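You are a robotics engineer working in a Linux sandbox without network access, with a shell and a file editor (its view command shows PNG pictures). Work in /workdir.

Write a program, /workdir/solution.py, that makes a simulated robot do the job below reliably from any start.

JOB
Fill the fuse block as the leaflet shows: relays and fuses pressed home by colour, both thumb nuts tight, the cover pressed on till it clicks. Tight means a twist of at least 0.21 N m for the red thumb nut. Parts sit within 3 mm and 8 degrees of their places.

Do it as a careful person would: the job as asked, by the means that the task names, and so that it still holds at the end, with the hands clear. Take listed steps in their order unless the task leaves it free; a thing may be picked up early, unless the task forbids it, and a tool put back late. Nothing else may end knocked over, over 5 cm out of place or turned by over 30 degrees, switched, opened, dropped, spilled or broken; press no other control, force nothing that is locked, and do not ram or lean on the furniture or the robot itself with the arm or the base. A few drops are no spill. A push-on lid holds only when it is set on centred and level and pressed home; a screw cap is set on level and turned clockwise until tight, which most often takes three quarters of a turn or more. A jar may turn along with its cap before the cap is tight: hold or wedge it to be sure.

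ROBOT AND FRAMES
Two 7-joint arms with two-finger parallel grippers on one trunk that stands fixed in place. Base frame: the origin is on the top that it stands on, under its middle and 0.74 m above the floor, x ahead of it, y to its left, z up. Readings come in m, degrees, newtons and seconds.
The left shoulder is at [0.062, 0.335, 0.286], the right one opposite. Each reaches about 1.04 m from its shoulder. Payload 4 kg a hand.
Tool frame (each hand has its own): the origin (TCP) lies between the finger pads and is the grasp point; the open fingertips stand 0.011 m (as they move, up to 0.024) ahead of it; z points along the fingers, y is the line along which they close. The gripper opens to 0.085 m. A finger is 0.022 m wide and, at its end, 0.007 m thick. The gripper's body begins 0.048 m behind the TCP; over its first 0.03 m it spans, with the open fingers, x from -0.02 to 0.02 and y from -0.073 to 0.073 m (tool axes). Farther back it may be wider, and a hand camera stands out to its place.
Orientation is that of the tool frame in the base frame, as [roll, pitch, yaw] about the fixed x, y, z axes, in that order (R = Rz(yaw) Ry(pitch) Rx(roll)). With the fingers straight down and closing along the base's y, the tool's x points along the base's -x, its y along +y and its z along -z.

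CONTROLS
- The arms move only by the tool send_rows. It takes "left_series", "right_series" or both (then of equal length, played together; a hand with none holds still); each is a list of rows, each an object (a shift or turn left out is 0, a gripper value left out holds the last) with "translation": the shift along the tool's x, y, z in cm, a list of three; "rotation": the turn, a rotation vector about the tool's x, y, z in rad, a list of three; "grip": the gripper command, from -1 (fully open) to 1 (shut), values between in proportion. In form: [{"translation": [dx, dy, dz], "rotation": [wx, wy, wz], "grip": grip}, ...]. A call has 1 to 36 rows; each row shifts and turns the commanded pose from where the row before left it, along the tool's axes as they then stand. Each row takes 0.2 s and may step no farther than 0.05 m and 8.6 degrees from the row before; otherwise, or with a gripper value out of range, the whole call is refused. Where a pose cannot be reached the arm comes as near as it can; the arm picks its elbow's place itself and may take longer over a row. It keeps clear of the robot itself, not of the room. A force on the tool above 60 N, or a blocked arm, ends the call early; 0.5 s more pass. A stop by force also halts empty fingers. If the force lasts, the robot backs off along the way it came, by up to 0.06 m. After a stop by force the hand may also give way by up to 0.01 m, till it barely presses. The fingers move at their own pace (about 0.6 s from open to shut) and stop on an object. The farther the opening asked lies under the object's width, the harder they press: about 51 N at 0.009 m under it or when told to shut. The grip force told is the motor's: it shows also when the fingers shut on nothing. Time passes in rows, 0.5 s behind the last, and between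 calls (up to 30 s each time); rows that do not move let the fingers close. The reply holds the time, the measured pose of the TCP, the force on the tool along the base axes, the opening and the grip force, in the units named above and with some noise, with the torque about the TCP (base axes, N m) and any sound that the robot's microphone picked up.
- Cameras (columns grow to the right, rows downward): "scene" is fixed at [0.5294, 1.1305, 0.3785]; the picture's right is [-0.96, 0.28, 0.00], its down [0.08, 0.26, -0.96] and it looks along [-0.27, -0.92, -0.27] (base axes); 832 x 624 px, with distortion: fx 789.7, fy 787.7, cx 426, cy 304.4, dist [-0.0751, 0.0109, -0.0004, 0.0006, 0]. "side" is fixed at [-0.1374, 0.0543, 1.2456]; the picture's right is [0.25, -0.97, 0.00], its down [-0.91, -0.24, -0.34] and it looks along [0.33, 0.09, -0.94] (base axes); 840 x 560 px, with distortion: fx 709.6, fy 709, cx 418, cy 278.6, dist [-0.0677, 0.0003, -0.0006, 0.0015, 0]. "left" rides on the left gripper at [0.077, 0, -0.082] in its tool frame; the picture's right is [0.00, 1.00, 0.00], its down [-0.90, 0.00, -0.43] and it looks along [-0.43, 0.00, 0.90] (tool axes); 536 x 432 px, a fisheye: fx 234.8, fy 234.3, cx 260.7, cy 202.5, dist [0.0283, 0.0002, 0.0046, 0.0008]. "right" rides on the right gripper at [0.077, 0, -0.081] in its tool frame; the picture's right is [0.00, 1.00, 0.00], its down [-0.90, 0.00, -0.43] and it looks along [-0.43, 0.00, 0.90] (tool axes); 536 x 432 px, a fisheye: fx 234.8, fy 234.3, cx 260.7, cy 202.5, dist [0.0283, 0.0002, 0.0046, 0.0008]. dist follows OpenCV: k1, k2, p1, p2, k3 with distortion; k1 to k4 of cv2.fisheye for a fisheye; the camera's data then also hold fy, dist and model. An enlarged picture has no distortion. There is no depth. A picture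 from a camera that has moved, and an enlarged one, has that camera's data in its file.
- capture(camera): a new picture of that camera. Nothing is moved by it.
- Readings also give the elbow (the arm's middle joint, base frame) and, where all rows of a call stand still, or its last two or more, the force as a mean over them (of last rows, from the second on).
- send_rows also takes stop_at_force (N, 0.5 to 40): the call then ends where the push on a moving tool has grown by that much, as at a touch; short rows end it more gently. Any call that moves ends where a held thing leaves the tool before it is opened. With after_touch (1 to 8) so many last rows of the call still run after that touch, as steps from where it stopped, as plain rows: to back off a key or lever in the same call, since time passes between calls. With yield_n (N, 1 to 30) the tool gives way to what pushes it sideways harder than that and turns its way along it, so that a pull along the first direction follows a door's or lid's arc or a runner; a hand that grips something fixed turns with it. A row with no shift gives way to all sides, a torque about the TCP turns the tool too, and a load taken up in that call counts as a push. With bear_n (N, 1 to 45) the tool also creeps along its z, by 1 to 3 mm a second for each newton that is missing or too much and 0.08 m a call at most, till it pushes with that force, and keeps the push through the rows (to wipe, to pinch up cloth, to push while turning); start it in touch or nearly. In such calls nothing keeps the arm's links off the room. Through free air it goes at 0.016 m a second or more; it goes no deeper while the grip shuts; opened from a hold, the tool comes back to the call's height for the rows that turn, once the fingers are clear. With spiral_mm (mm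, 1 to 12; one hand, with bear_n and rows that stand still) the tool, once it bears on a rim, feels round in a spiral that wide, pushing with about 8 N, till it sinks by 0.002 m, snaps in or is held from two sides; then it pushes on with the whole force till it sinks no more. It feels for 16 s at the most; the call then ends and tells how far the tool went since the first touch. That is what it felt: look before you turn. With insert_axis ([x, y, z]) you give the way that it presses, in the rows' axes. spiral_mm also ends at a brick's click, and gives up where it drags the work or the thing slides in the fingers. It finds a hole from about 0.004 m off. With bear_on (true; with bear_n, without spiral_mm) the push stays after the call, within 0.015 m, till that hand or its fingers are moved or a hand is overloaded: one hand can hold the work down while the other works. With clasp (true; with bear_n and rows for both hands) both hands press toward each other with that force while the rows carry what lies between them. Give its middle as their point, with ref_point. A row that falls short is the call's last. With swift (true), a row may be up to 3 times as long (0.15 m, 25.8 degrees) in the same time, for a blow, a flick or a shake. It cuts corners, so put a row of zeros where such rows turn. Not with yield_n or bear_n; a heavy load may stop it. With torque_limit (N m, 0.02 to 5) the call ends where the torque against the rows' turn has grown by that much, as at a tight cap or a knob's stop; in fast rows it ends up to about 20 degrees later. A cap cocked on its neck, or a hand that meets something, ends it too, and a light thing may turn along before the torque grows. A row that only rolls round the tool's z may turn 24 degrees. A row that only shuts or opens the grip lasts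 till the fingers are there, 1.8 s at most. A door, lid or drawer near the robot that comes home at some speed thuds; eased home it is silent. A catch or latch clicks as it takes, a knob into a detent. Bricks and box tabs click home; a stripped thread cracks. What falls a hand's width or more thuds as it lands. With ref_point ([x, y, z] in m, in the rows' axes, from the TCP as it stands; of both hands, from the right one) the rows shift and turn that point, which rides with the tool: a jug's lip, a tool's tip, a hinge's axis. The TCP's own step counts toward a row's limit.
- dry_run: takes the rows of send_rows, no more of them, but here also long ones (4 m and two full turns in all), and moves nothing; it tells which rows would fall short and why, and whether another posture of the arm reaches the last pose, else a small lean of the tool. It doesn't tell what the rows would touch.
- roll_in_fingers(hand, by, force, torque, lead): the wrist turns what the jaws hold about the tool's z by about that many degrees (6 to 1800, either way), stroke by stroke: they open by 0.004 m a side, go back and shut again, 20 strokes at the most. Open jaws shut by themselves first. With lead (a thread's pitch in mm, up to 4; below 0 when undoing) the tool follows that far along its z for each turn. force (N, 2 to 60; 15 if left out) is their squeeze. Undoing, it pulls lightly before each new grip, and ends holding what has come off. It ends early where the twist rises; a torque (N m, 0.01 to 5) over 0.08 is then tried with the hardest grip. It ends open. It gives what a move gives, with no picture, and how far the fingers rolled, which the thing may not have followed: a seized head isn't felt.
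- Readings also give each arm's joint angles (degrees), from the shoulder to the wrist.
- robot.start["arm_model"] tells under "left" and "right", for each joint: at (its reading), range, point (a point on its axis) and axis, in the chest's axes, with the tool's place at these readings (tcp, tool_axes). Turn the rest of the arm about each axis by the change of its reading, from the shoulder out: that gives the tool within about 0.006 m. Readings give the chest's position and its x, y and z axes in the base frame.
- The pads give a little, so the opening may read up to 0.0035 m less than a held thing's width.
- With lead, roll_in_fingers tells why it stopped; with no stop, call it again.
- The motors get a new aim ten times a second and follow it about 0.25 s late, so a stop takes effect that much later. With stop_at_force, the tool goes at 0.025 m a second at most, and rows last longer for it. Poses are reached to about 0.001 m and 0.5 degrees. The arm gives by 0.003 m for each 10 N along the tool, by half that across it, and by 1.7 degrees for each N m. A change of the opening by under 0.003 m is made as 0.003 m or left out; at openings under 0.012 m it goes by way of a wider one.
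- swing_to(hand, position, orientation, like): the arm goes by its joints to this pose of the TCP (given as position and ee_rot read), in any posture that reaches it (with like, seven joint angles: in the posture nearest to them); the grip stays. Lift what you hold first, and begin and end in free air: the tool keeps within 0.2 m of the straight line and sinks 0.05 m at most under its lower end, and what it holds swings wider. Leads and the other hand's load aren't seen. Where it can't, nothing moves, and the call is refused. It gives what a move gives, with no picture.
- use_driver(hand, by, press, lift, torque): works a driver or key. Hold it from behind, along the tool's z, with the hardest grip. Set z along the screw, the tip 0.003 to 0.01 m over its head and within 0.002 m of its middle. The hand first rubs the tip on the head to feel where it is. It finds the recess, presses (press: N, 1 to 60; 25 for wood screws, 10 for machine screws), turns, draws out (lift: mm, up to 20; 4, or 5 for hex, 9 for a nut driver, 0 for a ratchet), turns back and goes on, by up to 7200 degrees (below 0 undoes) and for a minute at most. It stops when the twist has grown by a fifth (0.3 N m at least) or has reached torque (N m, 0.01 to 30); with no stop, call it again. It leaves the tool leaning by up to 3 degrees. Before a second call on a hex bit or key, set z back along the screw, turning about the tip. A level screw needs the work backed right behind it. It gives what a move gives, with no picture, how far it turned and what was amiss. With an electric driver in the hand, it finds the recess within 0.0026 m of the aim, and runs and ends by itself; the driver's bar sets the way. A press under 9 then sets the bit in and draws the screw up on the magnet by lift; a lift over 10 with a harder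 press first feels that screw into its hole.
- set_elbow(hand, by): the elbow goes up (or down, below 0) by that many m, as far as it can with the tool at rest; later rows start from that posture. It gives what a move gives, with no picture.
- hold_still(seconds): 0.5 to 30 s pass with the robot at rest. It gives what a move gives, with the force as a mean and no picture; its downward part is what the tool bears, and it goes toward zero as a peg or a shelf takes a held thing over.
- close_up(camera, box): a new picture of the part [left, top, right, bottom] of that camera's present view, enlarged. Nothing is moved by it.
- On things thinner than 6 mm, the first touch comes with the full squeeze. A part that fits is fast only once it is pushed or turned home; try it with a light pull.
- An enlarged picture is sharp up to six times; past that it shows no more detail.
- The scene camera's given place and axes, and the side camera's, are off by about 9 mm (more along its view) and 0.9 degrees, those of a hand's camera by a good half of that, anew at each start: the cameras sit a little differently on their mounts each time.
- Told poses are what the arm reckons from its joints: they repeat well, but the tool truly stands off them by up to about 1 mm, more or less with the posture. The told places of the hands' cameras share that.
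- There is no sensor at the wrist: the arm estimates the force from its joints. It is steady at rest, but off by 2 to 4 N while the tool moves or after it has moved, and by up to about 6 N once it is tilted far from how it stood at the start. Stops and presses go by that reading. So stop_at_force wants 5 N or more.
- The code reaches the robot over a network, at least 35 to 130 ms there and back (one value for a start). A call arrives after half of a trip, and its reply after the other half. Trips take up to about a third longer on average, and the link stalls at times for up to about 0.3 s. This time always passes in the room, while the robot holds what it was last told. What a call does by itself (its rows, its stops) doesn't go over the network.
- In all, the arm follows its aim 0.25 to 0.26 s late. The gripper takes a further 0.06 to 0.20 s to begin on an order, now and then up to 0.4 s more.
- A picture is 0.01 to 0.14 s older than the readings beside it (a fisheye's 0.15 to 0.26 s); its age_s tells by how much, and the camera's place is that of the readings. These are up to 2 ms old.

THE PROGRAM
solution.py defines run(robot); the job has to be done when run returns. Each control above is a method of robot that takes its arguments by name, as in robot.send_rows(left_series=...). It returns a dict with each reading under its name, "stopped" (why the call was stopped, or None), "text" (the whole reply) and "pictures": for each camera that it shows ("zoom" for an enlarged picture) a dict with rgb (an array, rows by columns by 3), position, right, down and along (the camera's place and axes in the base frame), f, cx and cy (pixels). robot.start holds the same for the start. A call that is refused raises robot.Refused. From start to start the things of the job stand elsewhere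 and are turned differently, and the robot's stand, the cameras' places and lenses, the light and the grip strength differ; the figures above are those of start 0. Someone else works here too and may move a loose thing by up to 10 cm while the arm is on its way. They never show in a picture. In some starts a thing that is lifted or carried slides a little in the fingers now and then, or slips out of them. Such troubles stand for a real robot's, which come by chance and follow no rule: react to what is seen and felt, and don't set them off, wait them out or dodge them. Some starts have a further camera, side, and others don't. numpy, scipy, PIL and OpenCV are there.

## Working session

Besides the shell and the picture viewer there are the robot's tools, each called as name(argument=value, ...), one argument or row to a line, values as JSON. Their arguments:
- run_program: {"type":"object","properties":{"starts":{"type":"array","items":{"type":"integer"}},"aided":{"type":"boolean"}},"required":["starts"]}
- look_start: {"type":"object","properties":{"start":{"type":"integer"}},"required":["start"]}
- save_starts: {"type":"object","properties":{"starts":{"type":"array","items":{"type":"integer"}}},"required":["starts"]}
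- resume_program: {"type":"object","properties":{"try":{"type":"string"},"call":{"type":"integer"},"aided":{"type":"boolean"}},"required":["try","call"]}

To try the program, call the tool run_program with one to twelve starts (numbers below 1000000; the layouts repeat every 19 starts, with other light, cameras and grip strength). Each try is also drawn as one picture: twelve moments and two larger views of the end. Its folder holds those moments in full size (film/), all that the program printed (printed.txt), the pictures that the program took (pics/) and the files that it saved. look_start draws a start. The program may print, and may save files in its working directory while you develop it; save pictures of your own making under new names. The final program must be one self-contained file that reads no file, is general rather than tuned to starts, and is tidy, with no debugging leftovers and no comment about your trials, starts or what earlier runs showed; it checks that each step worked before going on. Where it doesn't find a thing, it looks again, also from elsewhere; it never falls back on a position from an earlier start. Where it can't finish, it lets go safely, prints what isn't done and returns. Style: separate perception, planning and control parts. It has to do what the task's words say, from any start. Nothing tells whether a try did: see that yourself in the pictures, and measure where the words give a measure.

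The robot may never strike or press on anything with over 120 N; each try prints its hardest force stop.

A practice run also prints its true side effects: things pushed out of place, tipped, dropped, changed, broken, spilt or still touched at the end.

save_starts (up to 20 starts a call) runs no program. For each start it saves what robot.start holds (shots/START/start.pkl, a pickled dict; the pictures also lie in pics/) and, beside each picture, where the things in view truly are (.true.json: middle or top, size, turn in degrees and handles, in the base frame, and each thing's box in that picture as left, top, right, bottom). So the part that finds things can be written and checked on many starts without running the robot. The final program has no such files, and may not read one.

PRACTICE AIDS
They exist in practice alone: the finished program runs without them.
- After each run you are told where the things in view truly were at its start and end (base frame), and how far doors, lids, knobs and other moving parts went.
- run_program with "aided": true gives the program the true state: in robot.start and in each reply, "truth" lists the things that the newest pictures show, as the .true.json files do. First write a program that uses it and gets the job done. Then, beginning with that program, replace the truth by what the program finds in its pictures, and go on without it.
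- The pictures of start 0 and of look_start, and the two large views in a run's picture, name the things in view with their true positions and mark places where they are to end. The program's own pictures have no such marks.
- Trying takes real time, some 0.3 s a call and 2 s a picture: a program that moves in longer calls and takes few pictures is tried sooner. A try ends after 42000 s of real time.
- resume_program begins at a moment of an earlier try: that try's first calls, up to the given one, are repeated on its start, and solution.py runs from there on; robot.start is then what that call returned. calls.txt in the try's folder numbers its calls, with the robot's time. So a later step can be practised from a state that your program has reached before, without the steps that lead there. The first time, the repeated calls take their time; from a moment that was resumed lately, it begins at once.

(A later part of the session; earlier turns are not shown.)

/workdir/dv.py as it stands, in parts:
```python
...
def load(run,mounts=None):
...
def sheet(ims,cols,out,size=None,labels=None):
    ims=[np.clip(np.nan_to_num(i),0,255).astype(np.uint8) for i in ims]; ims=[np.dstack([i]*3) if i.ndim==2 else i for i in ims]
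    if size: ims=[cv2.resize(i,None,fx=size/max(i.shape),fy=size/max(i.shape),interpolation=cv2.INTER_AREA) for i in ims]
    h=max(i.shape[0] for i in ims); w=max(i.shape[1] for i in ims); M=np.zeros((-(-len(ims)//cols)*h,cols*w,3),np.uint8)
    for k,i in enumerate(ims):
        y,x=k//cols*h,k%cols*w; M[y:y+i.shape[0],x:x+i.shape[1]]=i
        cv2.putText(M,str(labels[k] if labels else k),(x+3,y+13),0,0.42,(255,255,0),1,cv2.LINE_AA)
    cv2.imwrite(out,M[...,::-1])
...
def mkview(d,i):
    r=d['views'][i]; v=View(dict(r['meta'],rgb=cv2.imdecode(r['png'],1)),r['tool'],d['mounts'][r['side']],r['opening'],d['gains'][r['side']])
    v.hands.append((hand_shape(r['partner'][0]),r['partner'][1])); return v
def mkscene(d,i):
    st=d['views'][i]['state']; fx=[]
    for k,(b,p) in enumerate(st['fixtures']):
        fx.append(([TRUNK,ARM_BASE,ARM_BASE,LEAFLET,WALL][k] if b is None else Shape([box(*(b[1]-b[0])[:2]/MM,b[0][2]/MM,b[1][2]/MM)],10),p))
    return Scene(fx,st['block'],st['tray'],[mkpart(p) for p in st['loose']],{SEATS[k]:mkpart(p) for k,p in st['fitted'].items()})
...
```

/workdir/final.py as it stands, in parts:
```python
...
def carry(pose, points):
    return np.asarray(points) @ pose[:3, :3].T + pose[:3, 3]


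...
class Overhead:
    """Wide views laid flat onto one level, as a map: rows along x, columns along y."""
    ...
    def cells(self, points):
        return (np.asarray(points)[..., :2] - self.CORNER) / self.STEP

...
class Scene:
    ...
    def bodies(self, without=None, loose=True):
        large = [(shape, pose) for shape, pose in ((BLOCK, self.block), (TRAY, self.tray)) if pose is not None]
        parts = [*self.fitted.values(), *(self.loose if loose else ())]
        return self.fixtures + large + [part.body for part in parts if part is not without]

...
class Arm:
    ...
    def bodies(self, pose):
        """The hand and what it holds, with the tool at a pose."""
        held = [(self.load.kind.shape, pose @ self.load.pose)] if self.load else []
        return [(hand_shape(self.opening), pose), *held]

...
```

run_program(
  starts=[207,213,212,190,191,192,195,196,197,198],
  aided=true,
)

```text
start 207: the program ran to its end; ended at 170 s after 83 calls; force stops 0; side effects: none; picture: runs/057_start207/film.png
truly, at the start (base frame, m): main fuse middle [0.333, -0.156, 0.028], turned -90.0 degrees; black plug-in relay middle [0.536, 0.019, 0.014], turned 65.0 degrees; grey plug-in relay middle [0.383, 0.024, 0.025], turned -90.0 degrees; green plug-in relay middle [0.483, -0.1, 0.014], turned -104.0 degrees; black plug-in relay middle [0.594, -0.06, 0.014], turned -64.0 degrees; grey plug-in relay middle [0.465, -0.028, 0.014], turned -5.0 degrees; orange maxi fuse middle [0.325, -0.056, 0.023], turned -90.0 degrees; blue maxi fuse middle [0.321, 0.079, 0.004], turned -108.0 degrees; green maxi fuse middle [0.325, -0.098, 0.023], turned -90.0 degrees; red maxi fuse middle [0.325, -0.014, 0.023], turned -90.0 degrees; red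 blade fuse middle [0.269, -0.055, 0.021], turned -90.0 degrees; blue blade fuse middle [0.109, 0.086, 0.002], turned -161.0 degrees; beige blade fuse middle [0.269, -0.113, 0.021], turned -90.0 degrees; yellow blade fuse middle [0.269, 0.003, 0.021], turned -90.0 degrees; blue blade fuse middle [0.269, -0.084, 0.021], turned -90.0 degrees; green blade fuse middle [0.269, -0.026, 0.021], turned -90.0 degrees
truly, at the end (base frame, m): main fuse middle [0.333, -0.156, 0.028], turned -90.0 degrees; black plug-in relay middle [0.536, 0.019, 0.014], turned 65.0 degrees; grey plug-in relay middle [0.383, 0.024, 0.025], turned -90.0 degrees; green plug-in relay middle [0.483, -0.1, 0.014], turned -104.0 degrees; black plug-in relay middle [0.594, -0.06, 0.014], turned -64.0 degrees; grey plug-in relay middle [0.465, -0.028, 0.014], turned -5.0 degrees; orange maxi fuse middle [0.325, -0.056, 0.023], turned -90.0 degrees; blue maxi fuse middle [0.321, 0.079, 0.004], turned -108.0 degrees; green maxi fuse middle [0.325, -0.098, 0.023], turned -90.0 degrees; red maxi fuse middle [0.325, -0.014, 0.023], turned -90.0 degrees; red blade fuse middle [0.269, -0.055, 0.021], turned -90.0 degrees; blue blade fuse middle [0.109, 0.086, 0.002], turned -161.0 degrees; beige blade fuse middle [0.269, -0.113, 0.021], turned -90.0 degrees; yellow blade fuse middle [0.269, 0.003, 0.021], turned -90.0 degrees; blue blade fuse middle [0.269, -0.084, 0.021], turned -90.0 degrees; green blade fuse middle [0.269, -0.026, 0.021], turned -90.0 degrees
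ABORT until

start 213: the program ran to its end; ended at 159 s after 70 calls; force stops 0; side effects: none; picture: runs/057_start213/film.png
truly, at the start (base frame, m): main fuse middle [0.333, -0.156, 0.028], turned -90.0 degrees; black plug-in relay middle [0.383, -0.072, 0.025], turned -90.0 degrees; grey plug-in relay middle [0.441, 0.036, 0.014], turned 104.0 degrees; green plug-in relay middle [0.509, -0.129, 0.014], turned -121.0 degrees; black plug-in relay middle [0.36, -0.227, 0.014], turned 163.0 degrees; grey plug-in relay middle [0.383, -0.024, 0.025], turned -90.0 degrees; orange maxi fuse middle [0.325, -0.056, 0.023], turned -90.0 degrees; blue maxi fuse middle [0.325, 0.028, 0.023], turned -90.0 degrees; green maxi fuse middle [0.325, -0.098, 0.023], turned -90.0 degrees; red maxi fuse middle [0.325, -0.014, 0.023], turned -90.0 degrees; red blade fuse middle [0.178, -0.039, 0.002], turned 165.0 degrees; blue blade fuse middle [0.269, 0.032, 0.021], turned -90.0 degrees; beige blade fuse middle [0.269, -0.113, 0.021], turned -90.0 degrees; yellow blade fuse middle [0.269, 0.003, 0.021], turned -90.0 degrees; blue blade fuse middle [0.095, -0.083, 0.002], turned -42.0 degrees; green blade fuse middle [0.269, -0.026, 0.021], turned -90.0 degrees
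truly, at the end (base frame, m): main fuse middle [0.333, -0.156, 0.028], turned -90.0 degrees; black plug-in relay middle [0.383, -0.072, 0.025], turned -90.0 degrees; grey plug-in relay middle [0.441, 0.036, 0.014], turned 104.0 degrees; green plug-in relay middle [0.509, -0.129, 0.014], turned -121.0 degrees; black plug-in relay middle [0.36, -0.227, 0.014], turned 163.0 degrees; grey plug-in relay middle [0.383, -0.024, 0.025], turned -90.0 degrees; orange maxi fuse middle [0.325, -0.056, 0.023], turned -90.0 degrees; blue maxi fuse middle [0.325, 0.028, 0.023], turned -90.0 degrees; green maxi fuse middle [0.325, -0.098, 0.023], turned -90.0 degrees; red maxi fuse middle [0.325, -0.014, 0.023], turned -90.0 degrees; red blade fuse middle [0.178, -0.039, 0.002], turned 165.0 degrees; blue blade fuse middle [0.269, 0.032, 0.021], turned -90.0 degrees; beige blade fuse middle [0.269, -0.113, 0.021], turned -90.0 degrees; yellow blade fuse middle [0.269, 0.003, 0.021], turned -90.0 degrees; blue blade fuse middle [0.095, -0.083, 0.002], turned -42.0 degrees; green blade fuse middle [0.269, -0.026, 0.021], turned -90.0 degrees
ABORT until

start 212: the program ran to its end; ended at 162 s after 73 calls; force stops 0; side effects: none; picture: runs/057_start212/film.png
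truly, at the start (base frame, m): main fuse middle [0.333, -0.156, 0.028], turned -90.0 degrees; black plug-in relay middle [0.383, -0.072, 0.025], turned -90.0 degrees; grey plug-in relay middle [0.417, 0.085, 0.014], turned 153.0 degrees; green plug-in relay middle [0.383, -0.12, 0.025], turned -90.0 degrees; black plug-in relay middle [0.383, -0.168, 0.025], turned -90.0 degrees; grey plug-in relay middle [0.383, -0.024, 0.025], turned -90.0 degrees; orange maxi fuse middle [0.325, -0.056, 0.023], turned -90.0 degrees; blue maxi fuse middle [0.325, 0.028, 0.023], turned -90.0 degrees; green maxi fuse middle [0.325, -0.098, 0.023], turned -90.0 degrees; red maxi fuse middle [0.325, -0.014, 0.023], turned -90.0 degrees; red blade fuse middle [0.269, -0.055, 0.021], turned -90.0 degrees; blue blade fuse middle [0.137, 0.128, 0.002], turned -174.0 degrees; beige blade fuse middle [0.09, -0.099, 0.002], turned 114.0 degrees; yellow blade fuse middle [0.131, 0.036, 0.002], turned 21.0 degrees; blue blade fuse middle [0.196, -0.113, 0.002], turned 176.0 degrees; green blade fuse middle [0.174, -0.018, 0.002], turned -175.0 degrees
truly, at the end (base frame, m): main fuse middle [0.333, -0.156, 0.028], turned -90.0 degrees; black plug-in relay middle [0.383, -0.072, 0.025], turned -90.0 degrees; grey plug-in relay middle [0.417, 0.085, 0.014], turned 153.0 degrees; green plug-in relay middle [0.383, -0.12, 0.025], turned -90.0 degrees; black plug-in relay middle [0.383, -0.168, 0.025], turned -90.0 degrees; grey plug-in relay middle [0.383, -0.024, 0.025], turned -90.0 degrees; orange maxi fuse middle [0.325, -0.056, 0.023], turned -90.0 degrees; blue maxi fuse middle [0.325, 0.028, 0.023], turned -90.0 degrees; green maxi fuse middle [0.325, -0.098, 0.023], turned -90.0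 degrees; red maxi fuse middle [0.325, -0.014, 0.023], turned -90.0 degrees; red blade fuse middle [0.269, -0.055, 0.021], turned -90.0 degrees; blue blade fuse middle [0.137, 0.128, 0.002], turned -174.0 degrees; beige blade fuse middle [0.09, -0.099, 0.002], turned 114.0 degrees; yellow blade fuse middle [0.131, 0.036, 0.002], turned 21.0 degrees; blue blade fuse middle [0.196, -0.113, 0.002], turned 176.0 degrees; green blade fuse middle [0.174, -0.018, 0.002], turned -175.0 degrees
ABORT until

start 190: the program ran to its end; ended at 170 s after 86 calls; force stops 0; side effects: none; picture: runs/057_start190/film.png
truly, at the start (base frame, m): main fuse middle [0.333, -0.206, 0.028], turned -90.0 degrees; black plug-in relay middle [0.383, -0.122, 0.025], turned -90.0 degrees; grey plug-in relay middle [0.434, 0.095, 0.014], turned -30.0 degrees; green plug-in relay middle [0.383, -0.17, 0.025], turned -90.0 degrees; black plug-in relay middle [0.419, -0.257, 0.017], turned -5.0 degrees; grey plug-in relay middle [0.383, -0.074, 0.025], turned -90.0 degrees; orange maxi fuse middle [0.325, -0.106, 0.023], turned -90.0 degrees; blue maxi fuse middle [0.325, -0.022, 0.023], turned -90.0 degrees; green maxi fuse middle [0.325, -0.148, 0.023], turned -90.0 degrees; red maxi fuse middle [0.325, -0.064, 0.023], turned -90.0 degrees; red blade fuse middle [0.207, -0.046, 0.002], turned -175.0 degrees; blue blade fuse middle [0.16, 0.002, 0.002], turned -151.0 degrees; beige blade fuse middle [0.129, -0.184, 0.002], turned 120.0 degrees; yellow blade fuse middle [0.132, 0.126, 0.002], turned 179.0 degrees; blue blade fuse middle [0.099, -0.113, 0.002], turned -117.0 degrees; green blade fuse middle [0.205, -0.124, 0.002], turned 143.0 degrees
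truly, at the end (base frame, m): main fuse middle [0.333, -0.206, 0.028], turned -90.0 degrees; black plug-in relay middle [0.383, -0.122, 0.025], turned -90.0 degrees; grey plug-in relay middle [0.434, 0.095, 0.014], turned -30.0 degrees; green plug-in relay middle [0.383, -0.17, 0.025], turned -90.0 degrees; black plug-in relay middle [0.419, -0.257, 0.017], turned -5.0 degrees; grey plug-in relay middle [0.383, -0.074, 0.025], turned -90.0 degrees; orange maxi fuse middle [0.325, -0.106, 0.023], turned -90.0 degrees; blue maxi fuse middle [0.325, -0.022, 0.023], turned -90.0 degrees; green maxi fuse middle [0.325, -0.148, 0.023], turned -90.0 degrees; red maxi fuse middle [0.325, -0.064, 0.023], turned -90.0 degrees; red blade fuse middle [0.207, -0.046, 0.002], turned -175.0 degrees; blue blade fuse middle [0.16, 0.002, 0.002], turned -151.0 degrees; beige blade fuse middle [0.129, -0.184, 0.002], turned 120.0 degrees; yellow blade fuse middle [0.132, 0.126, 0.002], turned 179.0 degrees; blue blade fuse middle [0.099, -0.113, 0.002], turned -117.0 degrees; green blade fuse middle [0.205, -0.124, 0.002], turned 143.0 degrees
ABORT until

start 191: the program ran to its end; ended at 171 s after 86 calls; force stops 0; side effects: none; picture: runs/057_start191/film.png
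truly, at the start (base frame, m): main fuse middle [0.352, -0.202, 0.028], turned -89.0 degrees; black plug-in relay middle [0.4, -0.118, 0.025], turned -89.0 degrees; grey plug-in relay middle [0.398, -0.022, 0.025], turned -89.0 degrees; green plug-in relay middle [0.401, -0.165, 0.025], turned -89.0 degrees; black plug-in relay middle [0.402, -0.213, 0.025], turned -89.0 degrees; grey plug-in relay middle [0.399, -0.07, 0.025], turned -89.0 degrees; orange maxi fuse middle [0.342, -0.103, 0.023], turned -89.0 degrees; blue maxi fuse middle [0.34, -0.019, 0.023], turned -89.0 degrees; green maxi fuse middle [0.343, -0.144, 0.023], turned -89.0 degrees; red maxi fuse middle [0.341, -0.061, 0.023], turned -89.0 degrees; red blade fuse middle [0.112, -0.057, 0.002], turned -159.0 degrees; blue blade fuse middle [0.189, 0.123, 0.002], turned 91.0 degrees; beige blade fuse middle [0.083, -0.129, 0.002], turned 154.0 degrees; yellow blade fuse middle [0.138, 0.133, 0.002], turned -146.0 degrees; blue blade fuse middle [0.286, -0.131, 0.021], turned -89.0 degrees; green blade fuse middle [0.354, 0.097, 0.002], turned -8.0 degrees
truly, at the end (base frame, m): main fuse middle [0.352, -0.202, 0.028], turned -89.0 degrees; black plug-in relay middle [0.4, -0.118, 0.025], turned -89.0 degrees; grey plug-in relay middle [0.398, -0.022, 0.025], turned -89.0 degrees; green plug-in relay middle [0.401, -0.165, 0.025], turned -89.0 degrees; black plug-in relay middle [0.402, -0.213, 0.025], turned -89.0 degrees; grey plug-in relay middle [0.399, -0.07, 0.025], turned -89.0 degrees; orange maxi fuse middle [0.342, -0.103, 0.023], turned -89.0 degrees; blue maxi fuse middle [0.34, -0.019, 0.023], turned -89.0 degrees; green maxi fuse middle [0.343, -0.144, 0.023], turned -89.0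 degrees; red maxi fuse middle [0.341, -0.061, 0.023], turned -89.0 degrees; red blade fuse middle [0.112, -0.057, 0.002], turned -159.0 degrees; blue blade fuse middle [0.189, 0.123, 0.002], turned 91.0 degrees; beige blade fuse middle [0.083, -0.129, 0.002], turned 154.0 degrees; yellow blade fuse middle [0.138, 0.133, 0.002], turned -146.0 degrees; blue blade fuse middle [0.286, -0.131, 0.021], turned -89.0 degrees; green blade fuse middle [0.354, 0.097, 0.002], turned -8.0 degrees
ABORT until

start 192: the program ran to its end; ended at 143 s after 65 calls; force stops 0; side effects: none; picture: runs/057_start192/film.png
truly, at the start (base frame, m): main fuse middle [0.385, -0.223, 0.028], turned -85.0 degrees; black plug-in relay middle [0.428, -0.135, 0.025], turned -85.0 degrees; grey plug-in relay middle [0.419, -0.04, 0.025], turned -85.0 degrees; green plug-in relay middle [0.432, -0.183, 0.025], turned -85.0 degrees; black plug-in relay middle [0.436, -0.231, 0.025], turned -85.0 degrees; grey plug-in relay middle [0.424, -0.088, 0.025], turned -85.0 degrees; orange maxi fuse middle [0.368, -0.124, 0.023], turned -85.0 degrees; blue maxi fuse middle [0.361, -0.041, 0.023], turned -85.0 degrees; green maxi fuse middle [0.372, -0.166, 0.023], turned -85.0 degrees; red maxi fuse middle [0.365, -0.083, 0.023], turned -85.0 degrees; red blade fuse middle [0.09, -0.051, 0.002], turned -125.0 degrees; blue blade fuse middle [0.367, 0.04, 0.002], turned -41.0 degrees; beige blade fuse middle [0.318, -0.186, 0.021], turned -85.0 degrees; yellow blade fuse middle [0.277, 0.037, 0.002], turned -16.0 degrees; blue blade fuse middle [0.121, -0.101, 0.002], turned 174.0 degrees; green blade fuse middle [0.128, 0.075, 0.002], turned -57.0 degrees
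truly, at the end (base frame, m): main fuse middle [0.385, -0.223, 0.028], turned -85.0 degrees; black plug-in relay middle [0.428, -0.135, 0.025], turned -85.0 degrees; grey plug-in relay middle [0.419, -0.04, 0.025], turned -85.0 degrees; green plug-in relay middle [0.432, -0.183, 0.025], turned -85.0 degrees; black plug-in relay middle [0.436, -0.231, 0.025], turned -85.0 degrees; grey plug-in relay middle [0.424, -0.088, 0.025], turned -85.0 degrees; orange maxi fuse middle [0.368, -0.124, 0.023], turned -85.0 degrees; blue maxi fuse middle [0.361, -0.041, 0.023], turned -85.0 degrees; green maxi fuse middle [0.372, -0.166, 0.023], turned -85.0 degrees; red maxi fuse middle [0.365, -0.083, 0.023], turned -85.0 degrees; red blade fuse middle [0.09, -0.051, 0.002], turned -125.0 degrees; blue blade fuse middle [0.367, 0.04, 0.002], turned -41.0 degrees; beige blade fuse middle [0.318, -0.186, 0.021], turned -85.0 degrees; yellow blade fuse middle [0.277, 0.037, 0.002], turned -16.0 degrees; blue blade fuse middle [0.121, -0.101, 0.002], turned 174.0 degrees; green blade fuse middle [0.128, 0.075, 0.002], turned -57.0 degrees
ABORT until

start 195: the program ran to its end; ended at 160 s after 74 calls; force stops 0; side effects: none; picture: runs/057_start195/film.png
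truly, at the start (base frame, m): main fuse middle [0.333, -0.156, 0.028], turned -90.0 degrees; black plug-in relay middle [0.383, -0.072, 0.025], turned -90.0 degrees; grey plug-in relay middle [0.448, 0.075, 0.014], turned 85.0 degrees; green plug-in relay middle [0.383, -0.12, 0.025], turned -90.0 degrees; black plug-in relay middle [0.425, -0.263, 0.014], turned -25.0 degrees; grey plug-in relay middle [0.383, -0.024, 0.025], turned -90.0 degrees; orange maxi fuse middle [0.325, -0.056, 0.023], turned -90.0 degrees; blue maxi fuse middle [0.325, 0.028, 0.023], turned -90.0 degrees; green maxi fuse middle [0.325, -0.098, 0.023], turned -90.0 degrees; red maxi fuse middle [0.325, -0.014, 0.023], turned -90.0 degrees; red blade fuse middle [0.269, -0.055, 0.021], turned -90.0 degrees; blue blade fuse middle [0.158, 0.082, 0.002], turned -34.0 degrees; beige blade fuse middle [0.161, -0.079, 0.002], turned -142.0 degrees; yellow blade fuse middle [0.298, -0.029, 0.021], turned -78.0 degrees; blue blade fuse middle [0.269, -0.084, 0.021], turned -90.0 degrees; green blade fuse middle [0.269, -0.026, 0.021], turned -90.0 degrees
truly, at the end (base frame, m): main fuse middle [0.333, -0.156, 0.028], turned -90.0 degrees; black plug-in relay middle [0.383, -0.072, 0.025], turned -90.0 degrees; grey plug-in relay middle [0.448, 0.075, 0.014], turned 85.0 degrees; green plug-in relay middle [0.383, -0.12, 0.025], turned -90.0 degrees; black plug-in relay middle [0.425, -0.263, 0.014], turned -25.0 degrees; grey plug-in relay middle [0.383, -0.024, 0.025], turned -90.0 degrees; orange maxi fuse middle [0.325, -0.056, 0.023], turned -90.0 degrees; blue maxi fuse middle [0.325, 0.028, 0.023], turned -90.0 degrees; green maxi fuse middle [0.325, -0.098, 0.023], turned -90.0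 degrees; red maxi fuse middle [0.325, -0.014, 0.023], turned -90.0 degrees; red blade fuse middle [0.269, -0.055, 0.021], turned -90.0 degrees; blue blade fuse middle [0.158, 0.082, 0.002], turned -34.0 degrees; beige blade fuse middle [0.161, -0.079, 0.002], turned -142.0 degrees; yellow blade fuse middle [0.298, -0.029, 0.021], turned -78.0 degrees; blue blade fuse middle [0.269, -0.084, 0.021], turned -90.0 degrees; green blade fuse middle [0.269, -0.026, 0.021], turned -90.0 degrees
ABORT until

start 196: the program ran to its end; ended at 164 s after 76 calls; force stops 0; side effects: none; picture: runs/057_start196/film.png
truly, at the start (base frame, m): main fuse middle [0.283, -0.206, 0.028], turned -90.0 degrees; black plug-in relay middle [0.333, -0.122, 0.025], turned -90.0 degrees; grey plug-in relay middle [0.396, -0.037, 0.014], turned -56.0 degrees; green plug-in relay middle [0.333, -0.17, 0.025], turned -90.0 degrees; black plug-in relay middle [0.39, -0.269, 0.014], turned 165.0 degrees; grey plug-in relay middle [0.333, -0.074, 0.025], turned -90.0 degrees; orange maxi fuse middle [0.275, -0.106, 0.023], turned -90.0 degrees; blue maxi fuse middle [0.305, 0.037, 0.004], turned -27.0 degrees; green maxi fuse middle [0.275, -0.148, 0.023], turned -90.0 degrees; red maxi fuse middle [0.275, -0.064, 0.023], turned -90.0 degrees; red blade fuse middle [0.087, 0.003, 0.002], turned -30.0 degrees; blue blade fuse middle [0.125, 0.055, 0.002], turned 124.0 degrees; beige blade fuse middle [-0.001, -0.087, 0.002], turned 8.0 degrees; yellow blade fuse middle [0.125, 0.155, 0.002], turned -56.0 degrees; blue blade fuse middle [0.153, -0.043, 0.002], turned -162.0 degrees; green blade fuse middle [0.219, -0.076, 0.021], turned -90.0 degrees
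truly, at the end (base frame, m): main fuse middle [0.283, -0.206, 0.028], turned -90.0 degrees; black plug-in relay middle [0.333, -0.122, 0.025], turned -90.0 degrees; grey plug-in relay middle [0.396, -0.037, 0.014], turned -56.0 degrees; green plug-in relay middle [0.333, -0.17, 0.025], turned -90.0 degrees; black plug-in relay middle [0.39, -0.269, 0.014], turned 165.0 degrees; grey plug-in relay middle [0.333, -0.074, 0.025], turned -90.0 degrees; orange maxi fuse middle [0.275, -0.106, 0.023], turned -90.0 degrees; blue maxi fuse middle [0.305, 0.037, 0.004], turned -27.0 degrees; green maxi fuse middle [0.275, -0.148, 0.023], turned -90.0 degrees; red maxi fuse middle [0.275, -0.064, 0.023], turned -90.0 degrees; red blade fuse middle [0.087, 0.003, 0.002], turned -30.0 degrees; blue blade fuse middle [0.125, 0.055, 0.002], turned 124.0 degrees; beige blade fuse middle [-0.001, -0.087, 0.002], turned 8.0 degrees; yellow blade fuse middle [0.125, 0.155, 0.002], turned -56.0 degrees; blue blade fuse middle [0.153, -0.043, 0.002], turned -162.0 degrees; green blade fuse middle [0.219, -0.076, 0.021], turned -90.0 degrees
ABORT until

start 197: the program ran to its end; ended at 157 s after 71 calls; force stops 0; side effects: none; picture: runs/057_start197/film.png
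truly, at the start (base frame, m): main fuse middle [0.333, -0.156, 0.028], turned -90.0 degrees; black plug-in relay middle [0.383, -0.072, 0.025], turned -90.0 degrees; grey plug-in relay middle [0.383, 0.024, 0.025], turned -90.0 degrees; green plug-in relay middle [0.383, -0.12, 0.025], turned -90.0 degrees; black plug-in relay middle [0.484, -0.158, 0.014], turned -45.0 degrees; grey plug-in relay middle [0.481, 0.026, 0.014], turned -50.0 degrees; orange maxi fuse middle [0.325, -0.056, 0.023], turned -90.0 degrees; blue maxi fuse middle [0.325, 0.028, 0.023], turned -90.0 degrees; green maxi fuse middle [0.325, -0.098, 0.023], turned -90.0 degrees; red maxi fuse middle [0.325, -0.014, 0.023], turned -90.0 degrees; red blade fuse middle [0.126, -0.038, 0.002], turned 103.0 degrees; blue blade fuse middle [0.15, 0.091, 0.002], turned -31.0 degrees; beige blade fuse middle [0.103, -0.095, 0.002], turned 23.0 degrees; yellow blade fuse middle [0.099, 0.082, 0.002], turned 51.0 degrees; blue blade fuse middle [0.078, -0.029, 0.002], turned 78.0 degrees; green blade fuse middle [0.269, -0.026, 0.021], turned -90.0 degrees
truly, at the end (base frame, m): main fuse middle [0.333, -0.156, 0.028], turned -90.0 degrees; black plug-in relay middle [0.383, -0.072, 0.025], turned -90.0 degrees; grey plug-in relay middle [0.383, 0.024, 0.025], turned -90.0 degrees; green plug-in relay middle [0.383, -0.12, 0.025], turned -90.0 degrees; black plug-in relay middle [0.484, -0.158, 0.014], turned -45.0 degrees; grey plug-in relay middle [0.481, 0.026, 0.014], turned -50.0 degrees; orange maxi fuse middle [0.325, -0.056, 0.023], turned -90.0 degrees; blue maxi fuse middle [0.325, 0.028, 0.023], turned -90.0 degrees; green maxi fuse middle [0.325, -0.098, 0.023], turned -90.0 degrees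; red maxi fuse middle [0.325, -0.014, 0.023], turned -90.0 degrees; red blade fuse middle [0.126, -0.038, 0.002], turned 103.0 degrees; blue blade fuse middle [0.15, 0.091, 0.002], turned -31.0 degrees; beige blade fuse middle [0.103, -0.095, 0.002], turned 23.0 degrees; yellow blade fuse middle [0.099, 0.082, 0.002], turned 51.0 degrees; blue blade fuse middle [0.078, -0.029, 0.002], turned 78.0 degrees; green blade fuse middle [0.269, -0.026, 0.021], turned -90.0 degrees
ABORT until

start 198: the program ran to its end; ended at 165 s after 80 calls; force stops 0; side effects: none; picture: runs/057_start198/film.png
truly, at the start (base frame, m): main fuse middle [0.333, -0.156, 0.028], turned -90.0 degrees; black plug-in relay middle [0.516, -0.068, 0.014], turned 172.0 degrees; grey plug-in relay middle [0.393, 0.084, 0.014], turned 170.0 degrees; green plug-in relay middle [0.549, -0.011, 0.014], turned -177.0 degrees; black plug-in relay middle [0.37, -0.25, 0.014], turned 122.0 degrees; grey plug-in relay middle [0.453, 0.02, 0.014], turned 115.0 degrees; orange maxi fuse middle [0.325, -0.056, 0.023], turned -90.0 degrees; blue maxi fuse middle [0.324, 0.082, 0.004], turned 149.0 degrees; green maxi fuse middle [0.325, -0.098, 0.023], turned -90.0 degrees; red maxi fuse middle [0.325, -0.014, 0.023], turned -90.0 degrees; red blade fuse middle [0.269, -0.055, 0.021], turned -90.0 degrees; blue blade fuse middle [0.255, 0.091, 0.002], turned -141.0 degrees; beige blade fuse middle [0.269, -0.113, 0.021], turned -90.0 degrees; yellow blade fuse middle [0.182, 0.102, 0.002], turned -95.0 degrees; blue blade fuse middle [0.269, -0.084, 0.021], turned -90.0 degrees; green blade fuse middle [0.221, -0.068, 0.002], turned -30.0 degrees
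truly, at the end (base frame, m): main fuse middle [0.333, -0.156, 0.028], turned -90.0 degrees; black plug-in relay middle [0.516, -0.068, 0.014], turned 172.0 degrees; grey plug-in relay middle [0.393, 0.084, 0.014], turned 170.0 degrees; green plug-in relay middle [0.549, -0.011, 0.014], turned -177.0 degrees; black plug-in relay middle [0.37, -0.25, 0.014], turned 122.0 degrees; grey plug-in relay middle [0.453, 0.02, 0.014], turned 115.0 degrees; orange maxi fuse middle [0.325, -0.056, 0.023], turned -90.0 degrees; blue maxi fuse middle [0.324, 0.082, 0.004], turned 149.0 degrees; green maxi fuse middle [0.325, -0.098, 0.023], turned -90.0 degrees; red maxi fuse middle [0.325, -0.014, 0.023], turned -90.0 degrees; red blade fuse middle [0.269, -0.055, 0.021], turned -90.0 degrees; blue blade fuse middle [0.255, 0.091, 0.002], turned -141.0 degrees; beige blade fuse middle [0.269, -0.113, 0.021], turned -90.0 degrees; yellow blade fuse middle [0.182, 0.102, 0.002], turned -95.0 degrees; blue blade fuse middle [0.269, -0.084, 0.021], turned -90.0 degrees; green blade fuse middle [0.221, -0.068, 0.002], turned -30.0 degrees
ABORT until
```

```bash
cd /workdir && for r in runs/057*; do echo $r $(grep -E 'calibrate|begin|PRINT' $r/log.txt | cut -d' ' -f4- | cut -c1-190 | tr -s ' '); done; cat > dev/ovh.py <<'E'
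import sys
from dv import *
ims=[];lab=[]
for f in sorted(glob.glob(f'runs/{sys.argv[1]}*/rec.pkl')):
    d=pickle.load(open(f,'rb')); V=[mkview(d,i) for i,r in enumerate(d['views'][:8]) if r['tag']=='wide']
    o=Overhead(V,0.0); im=np.clip(o.rgb,0,255).astype(np.uint8).copy(); sc=mkscene(d,len(d['views'])-1)
    for sh,p in sc.bodies(): cv2.polylines(im,[cv2.convexHull(np.int32(o.cells(carry(p,sh.corners))[:,::-1]))],True,(255,0,255),1)
    cv2.drawContours(im,cv2.findContours(np.uint8(o.bench),0,2)[0],-1,(0,255,255),1)
    ims.append(im[::-1,::-1][:,60:700]); lab.append(f[5:17])
sheet(ims,3,'/tmp/v.png',labels=lab)
E
./py dev/ovh.py 057
```

```text
runs/057_start190 calibrate True [358.542 190.052][ 0.01 0. -0.02 -0.01 0.02 -0.02 -0. ] [ 0.01 0.02 -0.01 -0.01 0.01 -0.02 0. ] cpu 3.9 begin wall 0.718 19 [] cpu 32.7
runs/057_start191 calibrate True [358.599 240.177][-0. -0. 0. -0.01 -0. -0.02 0. ] [-0. 0. -0. 0.06 -0.01 0.01 0. ] cpu 4.0 begin wall 0.772 19 [] cpu 29.7
runs/057_start192 calibrate True [359.009 189.776][ 0.04 0. -0.01 -0. 0.02 -0.01 -0. ] [ 0. 0.03 -0.01 0.01 0. -0.02 0. ] cpu 3.8 begin wall 0.772 19 [] cpu 28.4
runs/057_start195 calibrate True [358.755 239.854][-0.01 -0. 0. -0.02 0.04 -0.13 0. ] [ 0.01 0.02 -0.03 0. 0.03 -0. 0. ] cpu 3.7 begin wall 0.767 19 [] cpu 31.2
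runs/057_start196 calibrate True [308.804 190.138][ 0.04 -0.01 -0.02 -0. 0.07 0. -0. ] [ 0.02 -0.01 -0.11 -0.02 -0. -0.01 -0. ] cpu 4.2 begin wall 0.715 19 [] cpu 31.4
runs/057_start197 calibrate True [358.399 239.89 ][-0. -0.01 -0.01 -0.04 0.01 -0.02 -0. ] [-0.02 0.03 0. 0.01 0.02 -0.04 -0. ] cpu 3.8 begin wall 0.770 19 [] cpu 30.9
runs/057_start198 calibrate True [359.223 239.771][ 0.01 -0.01 -0.01 -0.01 -0. -0.01 -0. ] [-0.01 0.02 0.1 -0.02 0.03 -0.03 -0. ] cpu 3.9 begin wall 0.718 19 [] cpu 33.1
runs/057_start207 calibrate True [358.518 239.699][ 0.03 0.01 -0.01 0.02 0. 0.01 -0. ] [ 0. 0.01 0. 0.01 -0. -0. -0. ] cpu 3.5 begin wall 0.770 19 [] cpu 33.8
runs/057_start212 calibrate True [360.411 238.68 ][ 0. 0.01 -0.02 -0.03 0.02 -0.16 0. ] [ 0.03 -0.32 -0.17 0.03 0.13 0.32 0. ] cpu 4.2 begin wall 0.723 20 [] cpu 31.0
runs/057_start213 calibrate True [358.95 240.462][-0.02 0.01 0.01 -0.01 0.08 -0.02 -0. ] [-0.04 -0.01 0.02 -0. -0.04 0.01 0. ] cpu 4.1 begin wall 0.760 19 [] cpu 31.1
```

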